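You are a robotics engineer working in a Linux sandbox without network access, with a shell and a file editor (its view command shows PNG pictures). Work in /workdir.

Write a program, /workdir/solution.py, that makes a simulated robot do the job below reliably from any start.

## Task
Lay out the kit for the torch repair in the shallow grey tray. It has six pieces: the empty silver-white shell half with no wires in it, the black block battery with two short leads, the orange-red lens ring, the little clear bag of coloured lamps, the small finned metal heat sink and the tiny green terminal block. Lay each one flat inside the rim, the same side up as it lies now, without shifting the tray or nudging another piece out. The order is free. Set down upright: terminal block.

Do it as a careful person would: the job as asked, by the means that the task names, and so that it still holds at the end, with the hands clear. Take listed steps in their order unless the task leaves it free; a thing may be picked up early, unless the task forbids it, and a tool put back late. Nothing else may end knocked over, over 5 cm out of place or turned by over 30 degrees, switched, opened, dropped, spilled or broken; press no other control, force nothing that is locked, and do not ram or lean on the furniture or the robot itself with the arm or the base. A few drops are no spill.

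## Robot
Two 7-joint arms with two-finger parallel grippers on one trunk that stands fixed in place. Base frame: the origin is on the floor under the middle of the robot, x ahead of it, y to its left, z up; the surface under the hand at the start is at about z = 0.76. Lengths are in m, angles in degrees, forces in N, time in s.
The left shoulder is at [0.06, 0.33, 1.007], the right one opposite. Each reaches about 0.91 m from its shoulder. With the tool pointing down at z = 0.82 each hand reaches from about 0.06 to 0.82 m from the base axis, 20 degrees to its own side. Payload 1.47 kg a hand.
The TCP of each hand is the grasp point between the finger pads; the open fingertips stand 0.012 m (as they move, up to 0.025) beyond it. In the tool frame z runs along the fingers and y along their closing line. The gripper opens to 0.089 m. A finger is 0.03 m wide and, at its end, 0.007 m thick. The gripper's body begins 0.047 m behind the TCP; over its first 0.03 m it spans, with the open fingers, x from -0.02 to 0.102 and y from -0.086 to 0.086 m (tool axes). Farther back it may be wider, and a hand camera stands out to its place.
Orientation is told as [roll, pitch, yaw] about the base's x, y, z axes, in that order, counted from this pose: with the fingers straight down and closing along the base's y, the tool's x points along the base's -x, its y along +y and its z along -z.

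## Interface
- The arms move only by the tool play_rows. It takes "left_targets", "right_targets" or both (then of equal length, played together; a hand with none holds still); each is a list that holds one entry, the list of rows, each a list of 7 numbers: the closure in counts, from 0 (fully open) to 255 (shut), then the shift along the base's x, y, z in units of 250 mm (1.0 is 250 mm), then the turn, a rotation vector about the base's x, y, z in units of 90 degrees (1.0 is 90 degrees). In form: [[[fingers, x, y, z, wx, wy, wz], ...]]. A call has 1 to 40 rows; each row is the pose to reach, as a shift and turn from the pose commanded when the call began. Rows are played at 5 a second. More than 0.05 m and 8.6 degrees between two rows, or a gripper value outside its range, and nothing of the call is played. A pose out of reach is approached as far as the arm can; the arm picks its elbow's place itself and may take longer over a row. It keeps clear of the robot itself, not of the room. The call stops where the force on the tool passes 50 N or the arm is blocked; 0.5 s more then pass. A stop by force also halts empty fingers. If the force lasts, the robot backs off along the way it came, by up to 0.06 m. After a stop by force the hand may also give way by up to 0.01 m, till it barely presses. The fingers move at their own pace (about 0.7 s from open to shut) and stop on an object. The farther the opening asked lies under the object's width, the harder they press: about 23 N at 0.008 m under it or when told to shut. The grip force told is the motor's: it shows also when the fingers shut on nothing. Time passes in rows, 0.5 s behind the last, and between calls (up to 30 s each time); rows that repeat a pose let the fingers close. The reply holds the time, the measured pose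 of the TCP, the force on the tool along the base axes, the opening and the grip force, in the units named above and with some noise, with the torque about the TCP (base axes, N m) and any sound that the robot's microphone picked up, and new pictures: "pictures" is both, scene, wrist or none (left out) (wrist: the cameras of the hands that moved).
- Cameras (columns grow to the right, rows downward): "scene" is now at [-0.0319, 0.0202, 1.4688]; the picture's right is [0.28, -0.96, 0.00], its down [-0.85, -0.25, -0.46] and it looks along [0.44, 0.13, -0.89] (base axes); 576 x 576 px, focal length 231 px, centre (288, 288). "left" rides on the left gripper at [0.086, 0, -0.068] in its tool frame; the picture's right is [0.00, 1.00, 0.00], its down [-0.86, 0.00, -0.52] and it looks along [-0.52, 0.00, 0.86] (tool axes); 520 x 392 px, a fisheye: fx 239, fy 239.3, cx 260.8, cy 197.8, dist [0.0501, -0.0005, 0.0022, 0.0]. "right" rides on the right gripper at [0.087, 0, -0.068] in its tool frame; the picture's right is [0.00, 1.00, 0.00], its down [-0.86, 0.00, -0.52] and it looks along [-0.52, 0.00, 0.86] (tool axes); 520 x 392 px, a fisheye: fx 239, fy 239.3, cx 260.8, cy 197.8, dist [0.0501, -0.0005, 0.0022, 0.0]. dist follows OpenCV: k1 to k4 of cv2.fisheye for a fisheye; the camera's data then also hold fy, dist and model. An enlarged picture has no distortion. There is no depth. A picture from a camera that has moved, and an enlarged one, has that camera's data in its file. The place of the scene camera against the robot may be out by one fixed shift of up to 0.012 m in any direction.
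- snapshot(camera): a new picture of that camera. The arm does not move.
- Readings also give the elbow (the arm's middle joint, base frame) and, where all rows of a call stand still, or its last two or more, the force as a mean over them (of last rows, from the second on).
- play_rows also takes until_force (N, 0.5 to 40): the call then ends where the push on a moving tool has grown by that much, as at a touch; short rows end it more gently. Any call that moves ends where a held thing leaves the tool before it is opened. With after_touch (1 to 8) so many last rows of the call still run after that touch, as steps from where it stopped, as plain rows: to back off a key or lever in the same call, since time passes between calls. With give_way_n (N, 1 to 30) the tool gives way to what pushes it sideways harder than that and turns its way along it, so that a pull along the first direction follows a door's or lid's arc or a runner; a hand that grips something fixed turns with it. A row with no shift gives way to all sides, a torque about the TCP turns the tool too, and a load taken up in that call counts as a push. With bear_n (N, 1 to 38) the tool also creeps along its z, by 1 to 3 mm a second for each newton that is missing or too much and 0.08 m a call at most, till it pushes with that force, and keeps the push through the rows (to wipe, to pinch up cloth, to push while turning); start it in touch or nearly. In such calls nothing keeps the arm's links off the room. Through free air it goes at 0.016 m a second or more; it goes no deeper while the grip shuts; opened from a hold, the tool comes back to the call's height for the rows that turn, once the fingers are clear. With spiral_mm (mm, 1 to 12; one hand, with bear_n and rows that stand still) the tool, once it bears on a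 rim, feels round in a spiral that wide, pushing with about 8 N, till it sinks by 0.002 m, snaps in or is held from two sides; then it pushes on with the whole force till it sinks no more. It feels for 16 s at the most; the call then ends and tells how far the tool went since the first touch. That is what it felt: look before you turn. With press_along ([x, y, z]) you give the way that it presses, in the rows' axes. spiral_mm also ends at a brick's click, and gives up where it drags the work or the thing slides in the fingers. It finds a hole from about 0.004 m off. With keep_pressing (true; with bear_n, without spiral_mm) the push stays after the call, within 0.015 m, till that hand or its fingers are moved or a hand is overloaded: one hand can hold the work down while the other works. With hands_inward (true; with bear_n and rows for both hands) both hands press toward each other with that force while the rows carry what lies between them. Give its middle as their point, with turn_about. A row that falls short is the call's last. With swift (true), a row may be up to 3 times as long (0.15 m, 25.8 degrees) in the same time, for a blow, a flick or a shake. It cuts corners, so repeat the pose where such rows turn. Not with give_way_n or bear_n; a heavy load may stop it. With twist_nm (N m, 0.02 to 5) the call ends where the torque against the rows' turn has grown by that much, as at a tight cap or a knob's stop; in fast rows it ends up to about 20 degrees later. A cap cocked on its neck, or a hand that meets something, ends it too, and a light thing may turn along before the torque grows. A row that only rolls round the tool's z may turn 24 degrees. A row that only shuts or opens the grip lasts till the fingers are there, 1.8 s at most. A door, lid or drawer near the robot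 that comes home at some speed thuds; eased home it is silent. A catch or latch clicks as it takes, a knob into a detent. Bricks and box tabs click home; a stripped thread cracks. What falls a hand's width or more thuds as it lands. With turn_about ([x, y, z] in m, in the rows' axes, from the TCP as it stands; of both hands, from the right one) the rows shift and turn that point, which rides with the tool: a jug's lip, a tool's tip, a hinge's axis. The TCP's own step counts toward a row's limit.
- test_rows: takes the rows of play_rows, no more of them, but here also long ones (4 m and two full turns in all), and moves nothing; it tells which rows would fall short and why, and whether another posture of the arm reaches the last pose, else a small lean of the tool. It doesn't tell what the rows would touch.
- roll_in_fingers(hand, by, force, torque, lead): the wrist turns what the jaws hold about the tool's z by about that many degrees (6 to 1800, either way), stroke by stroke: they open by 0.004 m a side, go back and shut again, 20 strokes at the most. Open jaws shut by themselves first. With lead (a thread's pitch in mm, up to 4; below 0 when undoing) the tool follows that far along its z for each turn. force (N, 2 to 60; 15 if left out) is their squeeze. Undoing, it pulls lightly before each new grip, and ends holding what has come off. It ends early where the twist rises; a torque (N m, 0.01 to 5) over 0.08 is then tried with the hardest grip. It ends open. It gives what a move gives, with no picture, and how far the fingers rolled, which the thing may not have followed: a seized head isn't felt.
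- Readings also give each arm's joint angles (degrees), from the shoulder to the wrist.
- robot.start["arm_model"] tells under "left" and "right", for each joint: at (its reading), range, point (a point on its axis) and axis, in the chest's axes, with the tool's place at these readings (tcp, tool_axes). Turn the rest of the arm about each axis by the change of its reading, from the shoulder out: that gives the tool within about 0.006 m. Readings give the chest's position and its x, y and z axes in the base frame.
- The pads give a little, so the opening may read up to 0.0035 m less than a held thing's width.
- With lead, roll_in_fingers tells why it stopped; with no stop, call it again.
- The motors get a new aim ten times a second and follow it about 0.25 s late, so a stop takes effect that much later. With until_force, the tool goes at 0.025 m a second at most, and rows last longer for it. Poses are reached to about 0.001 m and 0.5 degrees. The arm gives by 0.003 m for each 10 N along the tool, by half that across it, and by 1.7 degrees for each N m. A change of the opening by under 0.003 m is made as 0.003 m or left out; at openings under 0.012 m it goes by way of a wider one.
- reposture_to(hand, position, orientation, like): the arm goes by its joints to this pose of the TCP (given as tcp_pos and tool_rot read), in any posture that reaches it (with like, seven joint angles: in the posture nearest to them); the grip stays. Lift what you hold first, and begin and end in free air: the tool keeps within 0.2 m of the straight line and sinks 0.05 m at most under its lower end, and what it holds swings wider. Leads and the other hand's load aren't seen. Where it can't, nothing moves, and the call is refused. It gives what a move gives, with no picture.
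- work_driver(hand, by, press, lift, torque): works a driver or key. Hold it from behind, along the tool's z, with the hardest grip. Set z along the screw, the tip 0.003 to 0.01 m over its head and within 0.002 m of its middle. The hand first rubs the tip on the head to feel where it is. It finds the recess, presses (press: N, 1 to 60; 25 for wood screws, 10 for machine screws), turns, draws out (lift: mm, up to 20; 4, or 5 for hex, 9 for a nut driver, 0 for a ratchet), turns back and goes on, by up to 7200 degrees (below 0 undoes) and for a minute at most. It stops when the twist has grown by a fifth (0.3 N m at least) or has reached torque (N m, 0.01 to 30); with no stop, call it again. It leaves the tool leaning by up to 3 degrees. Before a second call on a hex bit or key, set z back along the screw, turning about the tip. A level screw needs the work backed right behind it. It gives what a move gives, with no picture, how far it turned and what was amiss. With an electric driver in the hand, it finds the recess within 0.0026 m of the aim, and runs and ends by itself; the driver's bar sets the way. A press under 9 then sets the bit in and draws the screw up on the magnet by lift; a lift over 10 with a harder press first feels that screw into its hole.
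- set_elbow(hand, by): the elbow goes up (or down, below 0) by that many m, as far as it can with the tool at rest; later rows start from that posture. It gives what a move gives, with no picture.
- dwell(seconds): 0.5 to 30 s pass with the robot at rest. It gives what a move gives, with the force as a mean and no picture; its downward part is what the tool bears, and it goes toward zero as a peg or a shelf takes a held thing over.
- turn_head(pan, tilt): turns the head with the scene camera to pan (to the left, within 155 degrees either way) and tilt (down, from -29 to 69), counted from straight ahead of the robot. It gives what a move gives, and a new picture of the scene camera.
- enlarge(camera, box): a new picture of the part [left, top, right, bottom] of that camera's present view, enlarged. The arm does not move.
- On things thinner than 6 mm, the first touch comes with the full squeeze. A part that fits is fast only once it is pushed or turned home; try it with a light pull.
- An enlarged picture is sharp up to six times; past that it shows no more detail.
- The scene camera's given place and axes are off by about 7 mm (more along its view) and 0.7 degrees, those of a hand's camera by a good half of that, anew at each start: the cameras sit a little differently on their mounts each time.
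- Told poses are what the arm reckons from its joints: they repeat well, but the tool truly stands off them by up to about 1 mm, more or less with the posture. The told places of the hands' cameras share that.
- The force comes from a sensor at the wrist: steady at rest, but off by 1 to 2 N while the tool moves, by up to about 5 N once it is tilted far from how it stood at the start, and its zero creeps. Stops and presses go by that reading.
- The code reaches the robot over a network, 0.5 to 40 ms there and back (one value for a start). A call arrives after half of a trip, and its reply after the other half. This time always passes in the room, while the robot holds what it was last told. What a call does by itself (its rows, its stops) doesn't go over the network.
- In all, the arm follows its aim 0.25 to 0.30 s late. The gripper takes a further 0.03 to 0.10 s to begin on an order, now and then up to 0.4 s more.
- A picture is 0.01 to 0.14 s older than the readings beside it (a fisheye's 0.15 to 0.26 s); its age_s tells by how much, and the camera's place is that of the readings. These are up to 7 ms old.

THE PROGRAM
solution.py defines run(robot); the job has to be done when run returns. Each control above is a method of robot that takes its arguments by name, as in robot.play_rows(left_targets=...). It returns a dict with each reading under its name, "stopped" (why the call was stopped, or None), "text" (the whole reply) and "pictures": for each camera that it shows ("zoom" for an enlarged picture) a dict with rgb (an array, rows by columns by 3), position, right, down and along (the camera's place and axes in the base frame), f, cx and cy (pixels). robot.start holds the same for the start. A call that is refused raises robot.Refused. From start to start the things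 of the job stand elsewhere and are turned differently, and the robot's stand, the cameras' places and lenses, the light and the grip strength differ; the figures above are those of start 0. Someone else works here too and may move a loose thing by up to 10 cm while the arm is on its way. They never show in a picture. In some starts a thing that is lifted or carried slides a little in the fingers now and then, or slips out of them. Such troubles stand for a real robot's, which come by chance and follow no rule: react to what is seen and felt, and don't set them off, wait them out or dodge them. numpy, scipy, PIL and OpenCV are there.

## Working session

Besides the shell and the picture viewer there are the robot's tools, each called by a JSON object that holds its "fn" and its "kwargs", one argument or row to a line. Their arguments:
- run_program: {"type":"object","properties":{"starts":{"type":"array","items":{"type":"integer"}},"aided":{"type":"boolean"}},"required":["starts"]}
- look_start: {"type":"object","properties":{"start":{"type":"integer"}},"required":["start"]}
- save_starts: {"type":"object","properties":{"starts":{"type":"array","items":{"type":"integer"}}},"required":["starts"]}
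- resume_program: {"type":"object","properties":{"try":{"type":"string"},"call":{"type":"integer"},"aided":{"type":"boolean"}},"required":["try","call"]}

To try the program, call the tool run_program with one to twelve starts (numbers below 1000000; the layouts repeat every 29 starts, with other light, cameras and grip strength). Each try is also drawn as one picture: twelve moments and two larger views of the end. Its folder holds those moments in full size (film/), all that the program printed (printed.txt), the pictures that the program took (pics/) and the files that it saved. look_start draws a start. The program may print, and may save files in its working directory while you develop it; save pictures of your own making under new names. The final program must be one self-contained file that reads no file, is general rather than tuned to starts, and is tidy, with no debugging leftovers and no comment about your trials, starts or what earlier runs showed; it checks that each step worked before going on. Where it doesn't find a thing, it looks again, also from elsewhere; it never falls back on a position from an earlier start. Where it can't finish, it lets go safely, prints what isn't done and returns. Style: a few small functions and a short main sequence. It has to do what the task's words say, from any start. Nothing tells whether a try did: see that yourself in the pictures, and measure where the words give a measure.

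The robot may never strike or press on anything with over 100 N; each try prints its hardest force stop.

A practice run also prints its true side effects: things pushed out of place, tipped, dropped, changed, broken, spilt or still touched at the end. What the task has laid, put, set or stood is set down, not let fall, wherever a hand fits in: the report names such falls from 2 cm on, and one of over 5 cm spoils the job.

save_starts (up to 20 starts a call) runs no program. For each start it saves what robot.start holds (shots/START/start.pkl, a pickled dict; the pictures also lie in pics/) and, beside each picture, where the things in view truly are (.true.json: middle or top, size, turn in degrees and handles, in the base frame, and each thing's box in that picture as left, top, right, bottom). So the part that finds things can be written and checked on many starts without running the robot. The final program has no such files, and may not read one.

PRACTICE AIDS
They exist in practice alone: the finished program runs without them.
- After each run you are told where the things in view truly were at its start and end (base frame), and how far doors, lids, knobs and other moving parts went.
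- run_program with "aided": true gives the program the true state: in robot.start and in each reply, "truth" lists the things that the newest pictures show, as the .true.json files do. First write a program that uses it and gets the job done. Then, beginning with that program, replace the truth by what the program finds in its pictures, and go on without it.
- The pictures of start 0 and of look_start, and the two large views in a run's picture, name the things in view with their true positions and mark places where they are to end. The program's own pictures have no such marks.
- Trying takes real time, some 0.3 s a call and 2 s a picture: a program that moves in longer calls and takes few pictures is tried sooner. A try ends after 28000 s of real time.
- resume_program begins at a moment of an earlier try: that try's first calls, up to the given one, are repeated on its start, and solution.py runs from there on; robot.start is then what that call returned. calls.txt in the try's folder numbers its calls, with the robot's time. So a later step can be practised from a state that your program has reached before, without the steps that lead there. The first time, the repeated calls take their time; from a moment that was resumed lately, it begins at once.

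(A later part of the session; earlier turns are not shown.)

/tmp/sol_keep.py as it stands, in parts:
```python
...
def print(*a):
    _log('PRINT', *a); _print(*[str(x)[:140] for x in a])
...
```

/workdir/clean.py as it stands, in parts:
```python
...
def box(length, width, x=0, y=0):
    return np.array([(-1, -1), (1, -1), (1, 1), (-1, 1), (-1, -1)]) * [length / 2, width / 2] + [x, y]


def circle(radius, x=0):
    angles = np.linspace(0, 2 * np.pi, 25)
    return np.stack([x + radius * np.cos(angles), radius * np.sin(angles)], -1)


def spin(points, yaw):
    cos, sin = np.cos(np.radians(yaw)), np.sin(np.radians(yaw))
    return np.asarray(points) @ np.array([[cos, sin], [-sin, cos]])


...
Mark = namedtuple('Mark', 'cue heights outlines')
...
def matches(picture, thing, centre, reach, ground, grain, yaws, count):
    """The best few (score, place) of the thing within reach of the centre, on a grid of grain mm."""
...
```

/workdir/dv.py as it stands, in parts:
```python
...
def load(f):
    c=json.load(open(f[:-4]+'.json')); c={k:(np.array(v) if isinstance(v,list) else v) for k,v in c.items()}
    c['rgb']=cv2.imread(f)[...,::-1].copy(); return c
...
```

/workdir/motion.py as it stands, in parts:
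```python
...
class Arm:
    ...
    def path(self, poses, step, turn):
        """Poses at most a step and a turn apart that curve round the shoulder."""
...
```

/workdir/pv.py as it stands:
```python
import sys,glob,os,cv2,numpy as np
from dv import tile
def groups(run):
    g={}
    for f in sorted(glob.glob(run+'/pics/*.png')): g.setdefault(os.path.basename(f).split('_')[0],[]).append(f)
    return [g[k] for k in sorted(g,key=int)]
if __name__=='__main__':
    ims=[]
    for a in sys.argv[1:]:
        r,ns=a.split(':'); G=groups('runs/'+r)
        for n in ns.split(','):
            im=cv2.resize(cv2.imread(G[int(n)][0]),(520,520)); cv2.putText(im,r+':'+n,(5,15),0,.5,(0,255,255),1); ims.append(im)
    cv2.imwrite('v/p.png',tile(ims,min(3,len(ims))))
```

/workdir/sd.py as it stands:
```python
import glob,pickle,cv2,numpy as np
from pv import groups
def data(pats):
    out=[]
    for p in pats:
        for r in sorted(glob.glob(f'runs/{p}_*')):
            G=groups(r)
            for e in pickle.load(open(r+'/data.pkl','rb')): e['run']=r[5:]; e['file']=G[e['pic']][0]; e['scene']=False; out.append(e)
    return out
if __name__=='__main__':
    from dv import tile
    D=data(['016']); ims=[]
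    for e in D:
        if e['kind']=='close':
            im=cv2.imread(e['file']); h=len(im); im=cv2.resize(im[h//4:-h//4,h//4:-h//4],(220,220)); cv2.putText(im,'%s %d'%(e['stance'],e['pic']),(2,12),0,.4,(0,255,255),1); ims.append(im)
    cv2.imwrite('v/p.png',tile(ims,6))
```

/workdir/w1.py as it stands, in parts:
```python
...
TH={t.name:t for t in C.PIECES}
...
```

```bash
cd /workdir && grep -nE "DROP|LIES|PLAN|PRINT|FETCH" runs/023_start33/log.txt | cut -c1-220 | head -60; grep -n -B8 "fell short" runs/023_start33/log.txt | cut -c1-240 | head -40
```

```text
16:== FETCH heat sink tray [  0.281    0.1021 178.6514] err [-1.   0.1 -0.3]
21:   PLAN heat sink 26 right [  0.251  -0.125 175.363] [  0.208   0.092 178.651] (-5, 0)
33:   DROP heat sink (0, -50) lands [-76.  49.] in tray [-8.  3.] tilt 90 [0.764, 0.784]
35:PRINT Setback with the heat sink: dropped for practice
38:== FETCH heat sink tray [  0.281    0.1021 178.6514] err [-1.   0.1 -0.3]
54:   LIES pic32 heat sink 3 fit 0.71 [13. 22. 20.] tipped truth 90 [0.764, 0.784] spot off [-2. -4.] err [ 0. -0.] yaw 108.0 -163.0
58:   PLAN heat sink 19 left [  0.289   0.099 108.   ] [  0.251  -0.125 445.363] (0, 0, 60, 9, 0)
74:== FETCH heat sink tray [  0.281    0.1021 178.6514] err [-2.   0.1 -0.3]
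89:   LIES pic42 heat sink 3 fit 0.92 [20 22 13] up truth 0 [0.76, 0.773] spot off [-1. -2.] err [ 0. -1.] yaw 264.0 175.0
92:   PLAN heat sink 29 right [  0.252  -0.117 264.   ] [  0.208   0.092 358.651] (5, 0)
111:== FETCH lens ring tray [  0.281    0.1021 178.6514] err [-2.   0.1 -0.3]
116:   PLAN lens ring 39 left [  0.73    0.034 135.81 ] [  0.274   0.069 448.651] (20, 0)
136:== FETCH battery tray [  0.281    0.1021 178.6514] err [-2.   0.1 -0.3]
141:   PLAN battery 26 right [  0.404  -0.174 218.67 ] [  0.227   0.129 268.651] (0, 0)
162:== FETCH bag of lamps tray [  0.281    0.1021 178.6514] err [-2.   0.1 -0.3]
167:   PLAN bag of lamps 43 left [ 0.247 -0.273 37.811] [  0.279   0.138 448.651] (0, 0)
189:== FETCH shell half tray [  0.281    0.1021 178.6514] err [-2.   2.1 -1.3]
193:   PLAN shell half 25 left [  0.442   0.493 116.183] [  0.336   0.105 448.651] (0, 0)
216:== FETCH terminal block tray [  0.281    0.1021 178.6514] err [-2.   2.1 -1.3]
221:   PLAN terminal block 25 right [  0.276  -0.215 305.   ] [  0.219   0.055 268.651] (0, 0)
233:PRINT Setback with the terminal block: the arm fell short
237:== FETCH terminal block tray [  0.281    0.1021 178.6514] err [-2.   2.1 -1.3]
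252:   LIES pic90 terminal block 2 fit 0.27 [13. 10. 20.] tipped truth 44 [0.765, 0.789] spot off [-4. -1.] err [-6. -5.] yaw 282.0 -172.0
272:   LIES pic111 terminal block 3 fit 0.24 [13. 20. 10.] tipped truth 44 [0.765, 0.789] spot off [-1.  4.] err [4. 6.] yaw 276.0 -172.0
285:   LIES pic117 terminal block 3 fit 0.25 [10. 20. 13.] tipped truth 44 [0.765, 0.789] spot off [-6.  4.] err [1. 9.] yaw 276.0 -172.0
298:   LIES pic123 terminal block 3 fit 0.25 [13. 10. 20.] tipped truth 44 [0.765, 0.789] spot off [5. 4.] err [7. 9.] yaw 186.0 -172.0
315:   LIES pic133 terminal block 3 fit 0.23 [13. 10. 20.] tipped truth 44 [0.765, 0.789] spot off [-1.  1.] err [ 6. -1.] yaw 186.0 -172.0
328:   LIES pic139 terminal block 3 fit 0.23 [13. 10. 20.] tipped truth 44 [0.765, 0.789] spot off [-6. -0.] err [ 6. -1.] yaw 186.0 -172.0
341:   LIES pic145 terminal block 3 fit 0.24 [13. 20. 10.] tipped truth 44 [0.765, 0.789] spot off [5. 1.] err [-1.  4.] yaw 276.0 -172.0
374:PRINT Setback with the terminal block: the terminal block is nowhere to be seen
375:== FETCH terminal block tray [  0.281    0.1021 178.6514] err [-2.   2.1 -1.3]
390:   LIES pic179 terminal block 3 fit 0.26 [13. 10. 20.] tipped truth 44 [0.765, 0.789] spot off [-3. -4.] err [ 0. -7.] yaw 102.0 -172.0
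403:   LIES pic185 terminal block 3 fit 0.26 [13. 10. 20.] tipped truth 44 [0.765, 0.789] spot off [-9. -5.] err [-5. -6.] yaw 186.0 -172.0
416:   LIES pic191 terminal block 3 fit 0.24 [13. 20. 10.] tipped truth 44 [0.765, 0.789] spot off [ 3. -3.] err [11. -2.] yaw 180.0 -172.0
429:   LIES pic197 terminal block 3 fit 0.26 [10. 20. 13.] tipped truth 44 [0.765, 0.789] spot off [-3.  5.] err [ 1. 11.] yaw 270.0 -172.0
446:   LIES pic216 terminal block 3 fit 0.26 [13. 10. 20.] tipped truth 44 [0.765, 0.789] spot off [-4. -4.] err [-4. -6.] yaw 102.0 -172.0
459:   LIES pic222 terminal block 3 fit 0.26 [13. 10. 20.] tipped truth 44 [0.765, 0.789] spot off [-9. -5.] err [-5. -6.] yaw 186.0 -172.0
472:   LIES pic228 terminal block 3 fit 0.23 [13. 10. 20.] tipped truth 44 [0.765, 0.789] spot off [ 2. -3.] err [ 8. -0.] yaw 192.0 -172.0
489:   LIES pic238 terminal block 3 fit 0.25 [13. 10. 20.] tipped truth 44 [0.765, 0.789] spot off [-1. -8.] err [ 0. -7.] yaw 102.0 -172.0
514:   LIES pic254 terminal block 3 fit 0.28 [10. 20. 13.] tipped truth 44 [0.765, 0.789] spot off [215. 111.] err [214. 106.] yaw 192.0 -172.0
527:   LIES pic260 terminal block 3 fit 0.32 [10. 20. 13.] tipped truth 44 [0.765, 0.789] spot off [208. 110.] err [207. 109.] yaw 192.0 -172.0
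548:PRINT Setback with the terminal block: the terminal block is nowhere to be seen
549:== FETCH terminal block tray [  0.281    0.1021 178.6514] err [-2.   2.1 -1.3]
564:   LIES pic284 terminal block 3 fit 0.24 [10. 20. 13.] tipped truth 44 [0.765, 0.789] spot off [-4.  1.] err [0. 7.] yaw 276.0 -172.0
577:   LIES pic290 terminal block 3 fit 0.24 [13. 20. 10.] tipped truth 44 [0.765, 0.789] spot off [1. 1.] err [4. 6.] yaw 276.0 -172.0
590:   LIES pic296 terminal block 3 fit 0.24 [10. 20. 13.] tipped truth 44 [0.765, 0.789] spot off [-10.   1.] err [2. 9.] yaw 276.0 -172.0
603:   LIES pic302 terminal block 3 fit 0.28 [10. 20. 13.] tipped truth 44 [0.765, 0.789] spot off [2. 6.] err [1. 8.] yaw 276.0 -172.0
620:   LIES pic321 terminal block 3 fit 0.24 [10. 20. 13.] tipped truth 44 [0.765, 0.789] spot off [-4.  1.] err [2. 7.] yaw 276.0 -172.0
633:   LIES pic327 terminal block 3 fit 0.24 [13. 20. 10.] tipped truth 44 [0.765, 0.789] spot off [1. 1.] err [-1.  4.] yaw 276.0 -172.0
646:   LIES pic333 terminal block 3 fit 0.25 [10. 20. 13.] tipped truth 44 [0.765, 0.789] spot off [-10.   1.] err [0. 9.] yaw 276.0 -172.0
661:   LIES pic341 terminal block 3 fit 0.24 [13. 20. 10.] tipped truth 44 [0.765, 0.789] spot off [-3.  1.] err [-0.  4.] yaw 102.0 -172.0
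674:   LIES pic347 terminal block 3 fit 0.23 [13. 20. 10.] tipped truth 44 [0.765, 0.789] spot off [2. 2.] err [3. 6.] yaw 276.0 -172.0
687:   LIES pic353 terminal block 3 fit 0.25 [10. 20. 13.] tipped truth 44 [0.765, 0.789] spot off [-10.   1.] err [ 1. 10.] yaw 276.0 -172.0
704:   LIES pic363 terminal block 3 fit 0.25 [13. 10. 20.] tipped truth 44 [0.765, 0.789] spot off [-4. -3.] err [-4. -5.] yaw 102.0 -172.0
717:   LIES pic369 terminal block 3 fit 0.26 [13. 10. 20.] tipped truth 44 [0.765, 0.789] spot off [-9. -4.] err [-5. -5.] yaw 186.0 -172.0
730:   LIES pic375 terminal block 3 fit 0.23 [13. 10. 20.] tipped truth 44 [0.765, 0.789] spot off [ 2. -2.] err [8. 5.] yaw 186.0 -172.0
764:PRINT Setback with the terminal block: the terminal block is nowhere to be seen
765:== FETCH terminal block tray [  0.281    0.1021 178.6514] err [-2.   2.1 -1.3]
780:   LIES pic409 terminal block 3 fit 0.23 [10. 20. 13.] tipped truth 44 [0.765, 0.789] spot off [-4.  1.] err [2. 7.] yaw 276.0 -172.0
793:   LIES pic415 terminal block 3 fit 0.25 [10. 20. 13.] tipped truth 44 [0.765, 0.789] spot off [-10.   1.] err [1. 7.] yaw 276.0 -172.0
225-283 play r 4 F [0.2771, -0.2119, 0.8062] [-0.1, 0.0, -47.8] 0.0245 0.1 [0.2, 0.4, 0.4] [44, -28, -20, 172, -16, 36, -93] 392.2 
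226-   LOC pic86 terminal block 0.008 need 0.29 [('0.85', [-0.2, 0.1, 1.5]), ('0.57', [-4.1, 0.4, -3.5]), ('0.57', [3.8, -0.2, 1.5])] 0.0s
227-287 play r 7 F [0.2775, -0.2121, 0.7849] [-0.1, 0.0, -47.3] 0.0245 0.2 [-0.4, 0.4, 1.3] [44, -22, -21, 173, -16, 29, -94] 395.5 stopped in row 7 (right hand): the force on the tool changed by as much as was asked; the 
228-288 play r 1  [0.2765, -0.2121, 0.7846] [-0.1, 0.0, -47.3] 0.0245 0.0 [-0.1, 0.3, 0.2] [44, -22, -21, 173, -16, 29, -94] 396.2 
229-289 play r 1  [0.2765, -0.2121, 0.7847] [-0.1, 0.0, -47.3] 0.0101 14.9 [0.0, 0.5, 0.7] [44, -22, -21, 173, -16, 29, -94] 397.2 
230-290 play r 4  [0.2771, -0.2123, 0.8279] [0.2, -0.3, -47.8] 0.0101 14.5 [-0.4, 0.5, 0.0] [43, -34, -18, 171, -16, 42, -93] 398.6 
231-291 TEST right hand would fall short: row 3 (row 3: the arm is stretched; short by 0.018 m and 4.0 degrees; no clear posture reaches the last pose from here; it does with the tool turned by [15.0, 3.0, -26.0] degrees about the base axes
232-292 play r 18  [0.349, 0.1392, 0.8299] [0.1, 57.6, 8.3] 0.0101 14.1 [-0.3, 0.5, 0.7] [45, 79, -9, 24, 44, 125, -139] 403.0 
233:PRINT Setback with the terminal block: the arm fell short
```

```bash
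cd /workdir && python3 pv.py 023_start27:25,39,58,105,37,31 && cat lies.py && cat w11.py && cat sl.py && python3 sl.py 011 012 015 018 019 020 021 023 2>&1 | cut -c1-200 | head -40
```

```text
"""dataset of multi-view stance cases: experiments 016/017 and LIES lines of later runs"""
import re,glob,json,pickle,numpy as np,cv2,os
from pv import groups
import clean as C
TH={p.name:p for p in C.PIECES}
def cases(runs):
    from w1 import data,label
    out=[]; G={}
    for e in data(['016','017']):
        if e['kind']=='hover': G.setdefault((e['run'],e['name'],tuple(e['truth']['centre']),e['truth']['tilt'],e['truth']['yaw']),[]).append(e)
    for k,v in G.items():
        rng=np.random.default_rng(int(k[2][0]*1e4)); c=np.array(k[2][:2])
        out.append(dict(id=k[0]+':%d'%v[0]['pic'],name=k[1],views=[(e['file'],e['cam']) for e in v[:3]],spot=c+C.spin([.01,0],rng.uniform(0,360)),centre=c,ground=.76,tilt=k[3],h=round((v[0]['truth']['foot_top_z'][1]-v[0]['truth']['foot_top_z'][0])*1000),pos=True))
    for p in runs:
        for r in sorted(glob.glob(f'runs/{p}_*')):
            if not os.path.exists(r+'/rec.pkl'): continue
            Gs=groups(r); R=pickle.load(open(r+'/rec.pkl','rb')); err={}; seen=[]
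            js=lambda n:json.load(open(Gs[n][0][:-4]+'.json')); side=lambda n:Gs[n-1][0].split('_')[-1]
            for e in R:
                if np.ndim(e['reach'])==0: j=js(e['pic']); err[side(e['pic'])]=C.axes(j)@(np.array(e['cam']['position'])-j['position'])
            for l in open(r+'/log.txt'):
                m=re.match(r'   LIES pic(\d+) (\D+) (\d) fit .* truth (\S+) \[(\S+), (\S+)\] spot off \[(.*?)\]',l)
                if not m: continue
                n,name,cnt=int(m[1]),m[2],int(m[3]); off=np.array(m[7].split(),float)/1000
                e=[e for e in R if e['pic']<n][-1]; c=np.array(e['truth'][C_TN[name] if 0 else name]['centre'][:2]); spot=c+off
                key=(name,*np.round(spot/.02),m[4])
                if key in seen: continue
                seen.append(key); views=[]
                for q in range(n-2*(cnt-1),n+1,2):
                    j=js(q); j['position']=np.array(j['position'])+err.get(side(q),np.zeros(3))@C.axes(j); views.append((Gs[q][0],j))
                d=np.abs(off).max()
                if .016<d<.035: continue
                out.append(dict(id=r[5:]+':%d'%n,name=name,views=views,spot=spot,centre=c,ground=.764 if float(m[5])>.762 and d<.02 else .76,tilt=float(m[4]),h=round((float(m[6])-float(m[5]))*1000),pos=d<=.016))
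    return out
def pics(c): return [dict(cam,rgb=cv2.imread(f)[...,::-1].copy()) for f,cam in c['views']]
if __name__=='__main__':
    import sys,collections
    D=cases(sys.argv[1:]); pickle.dump(D,open('lies.pkl','wb')); print(collections.Counter((c['name'],c['pos'],c['tilt'] if c['pos'] else '') for c in D))
import pickle,numpy as np,sys,cv2
from multiprocessing import Pool
from lies import pics,TH,C
cv2.setNumThreads(1)
D=pickle.load(open('lies.pkl','rb'))
def job(c):
    fit,ly,p=C.how_it_lies(pics(c),TH[c['name']],c['spot'],c['ground'])
    ok=abs(ly.size[2]-c['h'])<1.5 and bool(ly.marks)==(c['tilt']<20) and np.abs(p[:2]-c['centre']).max()<.004
    return fit,ok
def report(R):
    for name in ('heat sink','terminal block'):
        for t in (0,90,180):
            r=[(round(f,2),ok,c['id']) for (f,ok),c in zip(R,D) if c['name']==name and c['pos'] and abs(c['tilt']-t)<20]
            if r: print('  ',name,t,len(r),sorted(f for f,_,_ in r)[:5],'wrong',[(f,i) for f,ok,i in r if not ok])
        print('  ',name,'neg',sorted([(round(f,2),c['id'][4:]) for (f,ok),c in zip(R,D) if c['name']==name and not c['pos']])[::-1][:5])
if __name__=='__main__':
    report(Pool(2).map(job,D,1))
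import sys,glob,re,pickle,numpy as np
for p in sys.argv[1:]:
  for r in sorted(glob.glob(f'runs/{p}_*')):
    L=open(r+'/log.txt').read().split('\n'); R=pickle.load(open(r+'/rec.pkl','rb')); k=0
    for i,l in enumerate(L):
        if l.startswith('   LOC'): k+=1
        if 'left the tool' in l and not l.startswith('PRINT'):
            name=re.search('with the (.*?):',L[i+1]).group(1); a=R[k-1]['truth'][name]; b=R[k]['truth'][name]
            pos=eval(re.findall(r'\[.*?\]',l)[0]); yaw=eval(re.findall(r'\[.*?\]',l)[1])[2]
            d=np.array(b['centre'][:2])-pos[:2]; c,s=np.cos(np.radians(yaw)),np.sin(np.radians(yaw))
            print(r[5:],name,l.split()[3],'rows; stop',re.search(r'row (\d+)',l).group(1),'hand',pos,'moved from start %.0f'%(1000*np.hypot(*(np.array(pos[:2])-a['centre'][:2]))),'lands tool-xy',(np.array([c*d[0]+s*d[1],-s*d[0]+c*d[1]])*1000).round(),'tilt',a['tilt'],'->',b['tilt'],b['foot_top_z'])
012_start13 bag of lamps 22 rows; stop 11 hand [0.4619, -0.1394, 0.8244] moved from start 192 lands tool-xy [15.  4.] tilt 0 -> 0 [0.76, 0.772]
012_start3 battery 10 rows; stop 3 hand [0.3372, -0.0514, 0.8241] moved from start 61 lands tool-xy [51. 24.] tilt 0 -> 0 [0.76, 0.78]
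012_start4 battery 4 rows; stop 4 hand [0.3395, -0.1309, 0.826] moved from start 13 lands tool-xy [ 4. 19.] tilt 0 -> 0 [0.76, 0.78]
012_start5 terminal block 20 rows; stop 3 hand [0.4493, -0.2077, 0.8259] moved from start 41 lands tool-xy [-21.   8.] tilt 0 -> 0 [0.76, 0.773]
015_start17 heat sink 4 rows; stop 4 hand [0.4163, -0.0979, 0.825] moved from start 0 lands tool-xy [-28.   0.] tilt 0 -> 90 [0.76, 0.78]
015_start17 heat sink 12 rows; stop 7 hand [0.3577, 0.023, 0.8256] moved from start 162 lands tool-xy [47. 46.] tilt 90 -> 90 [0.76, 0.782]
015_start17 terminal block 18 rows; stop 4 hand [0.438, -0.1802, 0.8254] moved from start 64 lands tool-xy [-6. 45.] tilt 0 -> 0 [0.76, 0.773]
015_start20 terminal block 18 rows; stop 7 hand [0.4359, -0.1475, 0.8258] moved from start 117 lands tool-xy [-18.  41.] tilt 0 -> 0 [0.76, 0.773]
018_start17 battery 16 rows; stop 6 hand [0.3837, -0.0617, 0.8257] moved from start 106 lands tool-xy [20.  3.] tilt 0 -> 0 [0.76, 0.78]
019_start25 heat sink 4 rows; stop 4 hand [0.4187, -0.0728, 0.8262] moved from start 10 lands tool-xy [-13.  -0.] tilt 90 -> 180 [0.76, 0.773]
019_start25 battery 12 rows; stop 12 hand [0.3254, 0.0653, 0.8252] moved from start 235 lands tool-xy [-21.  12.] tilt 0 -> 0 [0.764, 0.784]
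023_start27 heat sink 16 rows; stop 4 hand [0.2758, -0.1992, 0.8327] moved from start 63 lands tool-xy [-21.  34.] tilt 0 -> 90 [0.76, 0.78]
```

View /workdir/v/p.png

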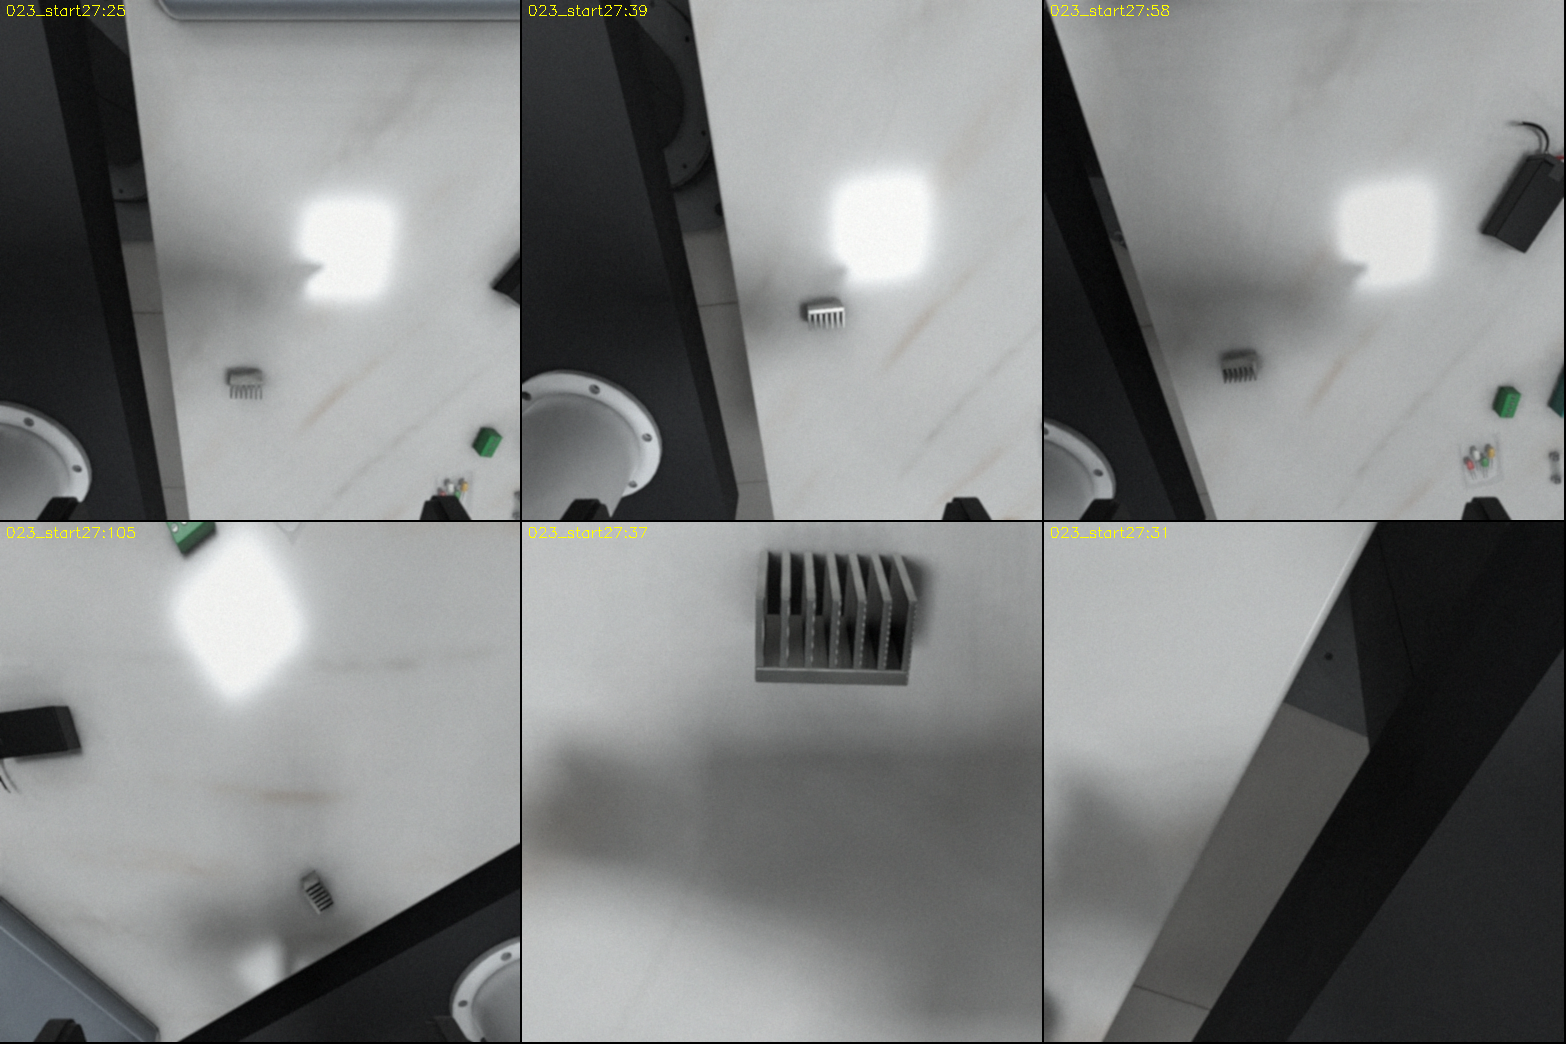

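```bash
cd /workdir && ls runs | sed 's/_start.*//' | sort | uniq -c | tr '\n' ' '; cat w1.py | head -30; cat > lost.py <<'EOF'
"""dataset of high views of tipped blocks"""
import glob,os,pickle,numpy as np,cv2,collections
from pv import groups
def cases():
    out=[]
    for r in sorted(glob.glob('runs/0*')):
        if not os.path.exists(r+'/rec.pkl'): continue
        try: R=pickle.load(open(r+'/rec.pkl','rb'))
        except Exception: continue
        G=groups(r); seen=collections.Counter()
        for e in R:
            if not isinstance(e,dict) or 'truth' not in e or 'reach' not in e: continue
            if np.ndim(e['reach']) or e['reach']!=.115 or e['name'] not in('heat sink','terminal block'): continue
            t=e['truth'].get(e['name'])
            if not t or t['tilt']<30: continue
            c=np.array(t['centre'][:2])
            if np.abs(c-e['centre'][:2]).max()>.1: continue
            key=(e['name'],*np.round(c,2),*np.round(e['cam']['position'],1)); seen[key]+=1
            if seen[key]>1: continue
            out.append(dict(id=r[5:]+':%d'%e['pic'],name=e['name'],file=G[e['pic']][0],cam=e['cam'],spot=np.array(e['centre'][:2]),centre=c,tilt=t['tilt'],z=t['foot_top_z']))
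    return out
if __name__=='__main__':
    D=cases(); pickle.dump(D,open('lost.pkl','wb')); print(collections.Counter((d['name'],d['tilt'],round(d['z'][1]-d['z'][0],3)) for d in D))
EOF
python3 lost.py
```

```text
      1 002       1 004       1 005       1 006       1 007      12 008       8 009      12 010       2 011      12 012       1 013       1 014       9 015       1 016       3 017       5 018       5 019       4 020       3 021       1 022       4 023 from sd import *; from rd import pic; import clean as C, sys
from clean import box, circle, spin, wrap, Rotation, product
from multiprocessing import Pool
cv2.setNumThreads(1)
COMB=[np.array([(y,-4.2),(y,6.5)]) for y in np.linspace(-10.5,10.5,13)]+[np.array([(-11,-4.2),(11,-4.2)])]
DET={'heat sink':{(2,1):C.FINS,(0,1):COMB,(0,-1):COMB},
     'terminal block':{(2,1):[circle(1.7)[::3]+[x,0] for x in(-7.5,-2.5,2.5,7.5)],(1,1):[box(3.2,4,x,-3.2) for x in(-7.5,-2.5,2.5,7.5)]}}
TH={t.name:t for t in C.PIECES}
ST=[(0,0),(-90,0),(-90,90),(-90,180),(-90,270),(180,90)]
def rot(st): return Rotation.from_euler('zy',st[::-1],degrees=True).as_matrix()
def height(piece,st): return abs(rot(st)[2])@piece.size
def outlines(piece,st,eye):
    R=rot(st); out=[]
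    for axis,sign in product(range(3),(1,-1)):
        if sign*(eye@R)[axis]>piece.size[axis]/2+P['vis']*np.linalg.norm(eye):
            for o in [box(*np.delete(piece.size,axis)),*DET[piece.name].get((axis,sign),[])]:
                p=np.insert(o,axis,sign*piece.size[axis]/2,1)@R.T
                out.append(eye[:2]+(p-eye)[:,:2]*eye[2]/(eye[2]-p[:,2:]))
    return out
P=dict(vis=0.0,pw=.5,grain=.5,c=0)
def scores(picture,piece,st,centre,reach,yaws,ground=.76):
    grain=P['grain']; half=int(26/grain); h=height(piece,st)/2
    n=int(reach*1000/grain)+half; xs,ys=(m+np.arange(-n,n+1)*grain/1000 for m in centre[:2])
    M=np.float32(C.cue_map('edge',*C.plan_view(picture,xs,ys,ground,h),grain))
    eye=1000*(picture['position']-[*centre[:2],ground])-[0,0,h]; out=[]
    for yaw in yaws:
        S=C.stencil(C.Mark('edge',[h],outlines(piece,st,np.array([*spin(eye[:2],-yaw),eye[2]]))),yaw,grain,half)
        L=(np.linalg.norm(S,axis=-1)>0).sum()*grain
        r=cv2.matchTemplate(M,S,cv2.TM_CCORR); i,j=np.unravel_index(r.argmax(),r.shape)
        out.append((r[i,j],L,xs[j+half],ys[i+half],yaw))
Counter({('heat sink', 90, 0.02): 11, ('terminal block', 90, 0.01): 9, ('heat sink', 90, 0.022): 7, ('heat sink', 180, 0.013): 5, ('terminal block', 44, 0.024): 4, ('terminal block', 180, 0.013): 1, ('terminal block', 90, 0.02): 1})
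```

```bash
cd /workdir && cat > w12.py <<'EOF'
import pickle,numpy as np,cv2,sys
import clean as C
from clean import Mark,circle,box
D=pickle.load(open('lost.pkl','rb')); TH={p.name:p for p in C.PIECES}
# add the tipped views of experiments 016/017
from w1 import data
for e in data(['016','017']):
    if e['kind']!='hover' and e['truth']['tilt']>30:
        c=np.array(e['truth']['centre'][:2]); rng=np.random.default_rng(int(c[0]*1e4))
        D.append(dict(id=e['run']+':%d'%e['pic'],name=e['name'],file=e['file'],cam=e['cam'],spot=c+C.spin([.03,0],rng.uniform(0,360)),centre=c,tilt=e['truth']['tilt'],z=e['truth']['foot_top_z']))
print(len(D))
V={'heat sink':{'up':TH['heat sink'].marks,
  'b11':[Mark('busy',[8],[circle(11)])],'b13':[Mark('busy',[8],[circle(13)])],'b15':[Mark('busy',[8],[circle(15)])],'b17':[Mark('busy',[8],[circle(17)])],
  'b13x':[Mark('busy',[2,13],[circle(13)])],'b15x':[Mark('busy',[2,13],[circle(15)])],'bb':[Mark('busy',[2,13],[box(20,22)])]},
 'terminal block':{'up':TH['terminal block'].marks,'g7':[Mark('green',[5],[circle(7)])],'g9':[Mark('green',[5],[circle(9)])],'g11':[Mark('green',[5],[circle(11)])],'g8x':[Mark('green',[0,10],[circle(8)])]}}
for name in V:
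  for k,marks in V[name].items():
    th=TH[name]._replace(marks=marks); out=[]
    for d in D:
        if d['name']!=name: continue
        p=dict(d['cam'],rgb=cv2.imread(d['file'])[...,::-1].copy())
        m=C.matches(p,th,d['spot'],.1,.76,.8,np.arange(0,180,8) if k in('up','bb') else [0],8)
        e=[np.abs(pl[:2]-d['centre']).max() for _,pl in m]; r=[i for i,x in enumerate(e) if x<.012]
        out.append((r[0],m[r[0]][0],e[r[0]]) if r else (9,0,0))
    o=np.array(out); print(name,k,'ranks',''.join('%d'%x for x in o[:,0]),'scores',np.sort(o[:,1])[:6].round(2),'err',np.percentile(o[:,2],[50,90,100]).round(3))
EOF
time python3 w12.py
```

```text
158
heat sink up ranks 00010314100000100010000000000001000102210000000000000000000000000001000 scores [0.13 0.14 0.16 0.18 0.19 0.19] err [0.003 0.008 0.012]
heat sink b11 ranks 00010200300000100300000000000200000203400000000000000000000000000120031 scores [0.17 0.19 0.21 0.24 0.25 0.25] err [0.006 0.009 0.011]
heat sink b13 ranks 00010220000000100000000000000100020201020000000000000000000000000000000 scores [0.22 0.22 0.26 0.26 0.27 0.28] err [0.005 0.007 0.011]
heat sink b15 ranks 00010220000000100000000000000100010101020000000000000000000000000001000 scores [0.22 0.27 0.29 0.3  0.31 0.31] err [0.003 0.005 0.011]
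heat sink b17 ranks 00010210000000100000000000000100010100020000000000000000000000000001000 scores [0.23 0.25 0.31 0.31 0.32 0.32] err [0.002 0.004 0.006]
heat sink b13x ranks 00010220000000110000000000000100020101020000000000000000000000000000000 scores [0.14 0.17 0.18 0.18 0.2  0.2 ] err [0.003 0.006 0.009]
heat sink b15x ranks 00010210000000100000000000000100000100020000000000000000000000000000010 scores [0.13 0.19 0.19 0.21 0.24 0.24] err [0.002 0.004 0.008]
heat sink bb ranks 00010220000000100100000000000100020301020000000000000000000000000030010 scores [0.17 0.2  0.21 0.22 0.23 0.23] err [0.004 0.006 0.01 ]
terminal block up ranks 000000000000000000000000000000000000000000000000000000000000000000000000000000000000000 scores [0.38 0.41 0.47 0.49 0.5  0.51] err [0.002 0.004 0.008]
terminal block g7 ranks 000000000000010000000000000000000000000000000000000000000000000000000000000000000000000 scores [0.3  0.34 0.35 0.36 0.37 0.37] err [0.005 0.006 0.011]
terminal block g9 ranks 000000000000000000000000000000000000000000000000000000000000000000000000000000000000000 scores [0.4  0.42 0.42 0.42 0.42 0.44] err [0.002 0.004 0.011]
terminal block g11 ranks 000000000000000000000000000000000000000000000000000000000000000000000000000000000000000 scores [0.31 0.36 0.39 0.4  0.43 0.43] err [0.002 0.004 0.01 ]
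terminal block g8x ranks 000000000000000000000000000000000000000000000000000000000000000000000000000000000000000 scores [0.31 0.37 0.39 0.42 0.45 0.46] err [0.002 0.004 0.01 ]
real	1m0.951s
user	0m58.473s
sys	0m2.288s
```

```bash
cd /workdir && cp vision.py vision_v3.py && cp motion.py motion_v3.py && ls shots | head -3 && ls shots/0 shots/0/pics && python3 - <<'EOF'
import json,glob,numpy as np,cv2
import clean as C
f=sorted(glob.glob('shots/0/pics/*scene*.true.json'))[0]
T=json.load(open(f)); T=T if isinstance(T,list) else T.get('things',T)
for t in T: print({k:t[k] for k in t if k in('name','centre','size','yaw','top')})
EOF
```

```text
0
1
10
shots/0:
pics
start.pkl

shots/0/pics:
000_left.json
000_left.png
000_left.true.json
000_right.json
000_right.png
000_right.true.json
000_scene.json
000_scene.png
000_scene.true.json
{'name': 'lens ring', 'centre': [0.73, 0.087, 0.765], 'size': [0.051, 0.049, 0.011], 'yaw': -90.0}
{'name': 'parts tray', 'top': [0.313, 0.11, 0.764], 'size': [0.194, 0.144], 'yaw': 149.0}
{'name': 'upper torch shell', 'centre': [0.342, 0.412, 0.771], 'size': [0.115, 0.053, 0.023], 'yaw': 29.0}
{'name': 'torch battery', 'centre': [0.376, -0.217, 0.77], 'size': [0.058, 0.041, 0.02], 'yaw': 51.0}
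{'name': 'small parts bag', 'centre': [0.246, -0.231, 0.766], 'size': [0.034, 0.052, 0.012], 'yaw': -59.0}
{'name': 'used heat sink', 'centre': [0.304, -0.044, 0.766], 'size': [0.022, 0.02, 0.013], 'yaw': 59.0}
{'name': 'terminal block', 'centre': [0.376, -0.05, 0.766], 'size': [0.02, 0.01, 0.013], 'yaw': -5.0}
{'name': 'parts tray', 'centre': [0.313, 0.11, 0.772], 'size': [0.2, 0.15, 0.025], 'yaw': 149.0}
{'name': 'block battery', 'centre': [0.505, -0.229, 0.768], 'size': [0.048, 0.026, 0.017], 'yaw': 82.0}
{'name': 'torch reflector', 'centre': [0.611, 0.093, 0.777], 'size': [0.046, 0.045, 0.023], 'yaw': -58.0}
{'name': 'red clip jaw', 'centre': [0.63, 0.171, 0.767]}
{'name': 'stylus', 'centre': [0.52, -0.051, 0.764], 'size': [0.111, 0.008, 0.007], 'yaw': 75.0}
{'name': 'phone', 'centre': [0.601, 0.286, 0.764], 'size': [0.077, 0.153, 0.009], 'yaw': -78.0}
{'name': 'volume knob', 'centre': [0.558, 0.364, 0.771]}
{'name': 'circuit board', 'centre': [0.605, -0.145, 0.767], 'size': [0.08, 0.055, 0.014], 'yaw': -84.0}
{'name': 'bass knob', 'centre': [0.554, 0.383, 0.771]}
```

```bash
cd /workdir && cat > w13.py <<'EOF'
import json,glob,numpy as np,cv2
import clean as C
TN={'upper torch shell':'shell half','lens ring':'lens ring','small parts bag':'bag of lamps','torch battery':'battery','used heat sink':'heat sink','terminal block':'terminal block'}
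TH={p.name:p for p in C.PIECES}
def poly(c,size,yaw): return np.array(c[:2])*1000+C.spin(C.box(*size[:2]),yaw)
def dist(A,B):
    pts=lambda P:np.vstack([np.linspace(a,b,30) for a,b in zip(P,P[1:])])
    a,b=np.float32(A[:4]),np.float32(B[:4])
    return min(min(-cv2.pointPolygonTest(b,tuple(map(float,p)),True) for p in pts(A)),min(-cv2.pointPolygonTest(a,tuple(map(float,p)),True) for p in pts(B)))
for s in range(29):
    T={}
    for f in glob.glob(f'shots/{s}/pics/*.true.json'):
        J=json.load(open(f)); J=J if isinstance(J,list) else J.get('things',J)
        for t in J:
            if 'centre' in t and 'size' in t: T[t['name']]=t
    out=[]
    for n,m in TN.items():
        if n not in T: out.append(m+'?'); continue
        t=T[n]; o={'battery':(-.008,-.0095),'shell half':(0,-.00195)}.get(m,(0,0)); c=np.array(t['centre'][:2])+C.spin(o,t['yaw']); yaw=t['yaw']+(90 if m in('bag of lamps','heat sink') else 0)
        if m=='lens ring': continue
        F=poly(c,(30,TH[m].size[1]+14+2*12),yaw)
        for k,u in T.items():
            if k!=n:
                d=dist(F,poly(u['centre'],np.array(u['size'])*1000,u['yaw']))
                if d<8: out.append(f'{m[:6]}~{k}:{d:.0f}')
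    print(s,out)
EOF
python3 w13.py
```

```text
0 []
1 ['heat s~torch battery:6']
2 ['heat s~terminal block:3']
3 []
4 []
5 []
6 []
7 []
8 []
9 []
10 ['termin~used heat sink:5']
11 []
12 []
13 []
14 []
15 []
16 []
17 []
18 []
19 []
20 []
21 []
22 []
23 []
24 []
25 ['bag of~used heat sink:-2', 'heat s~small parts bag:-2']
26 []
27 []
28 []
```

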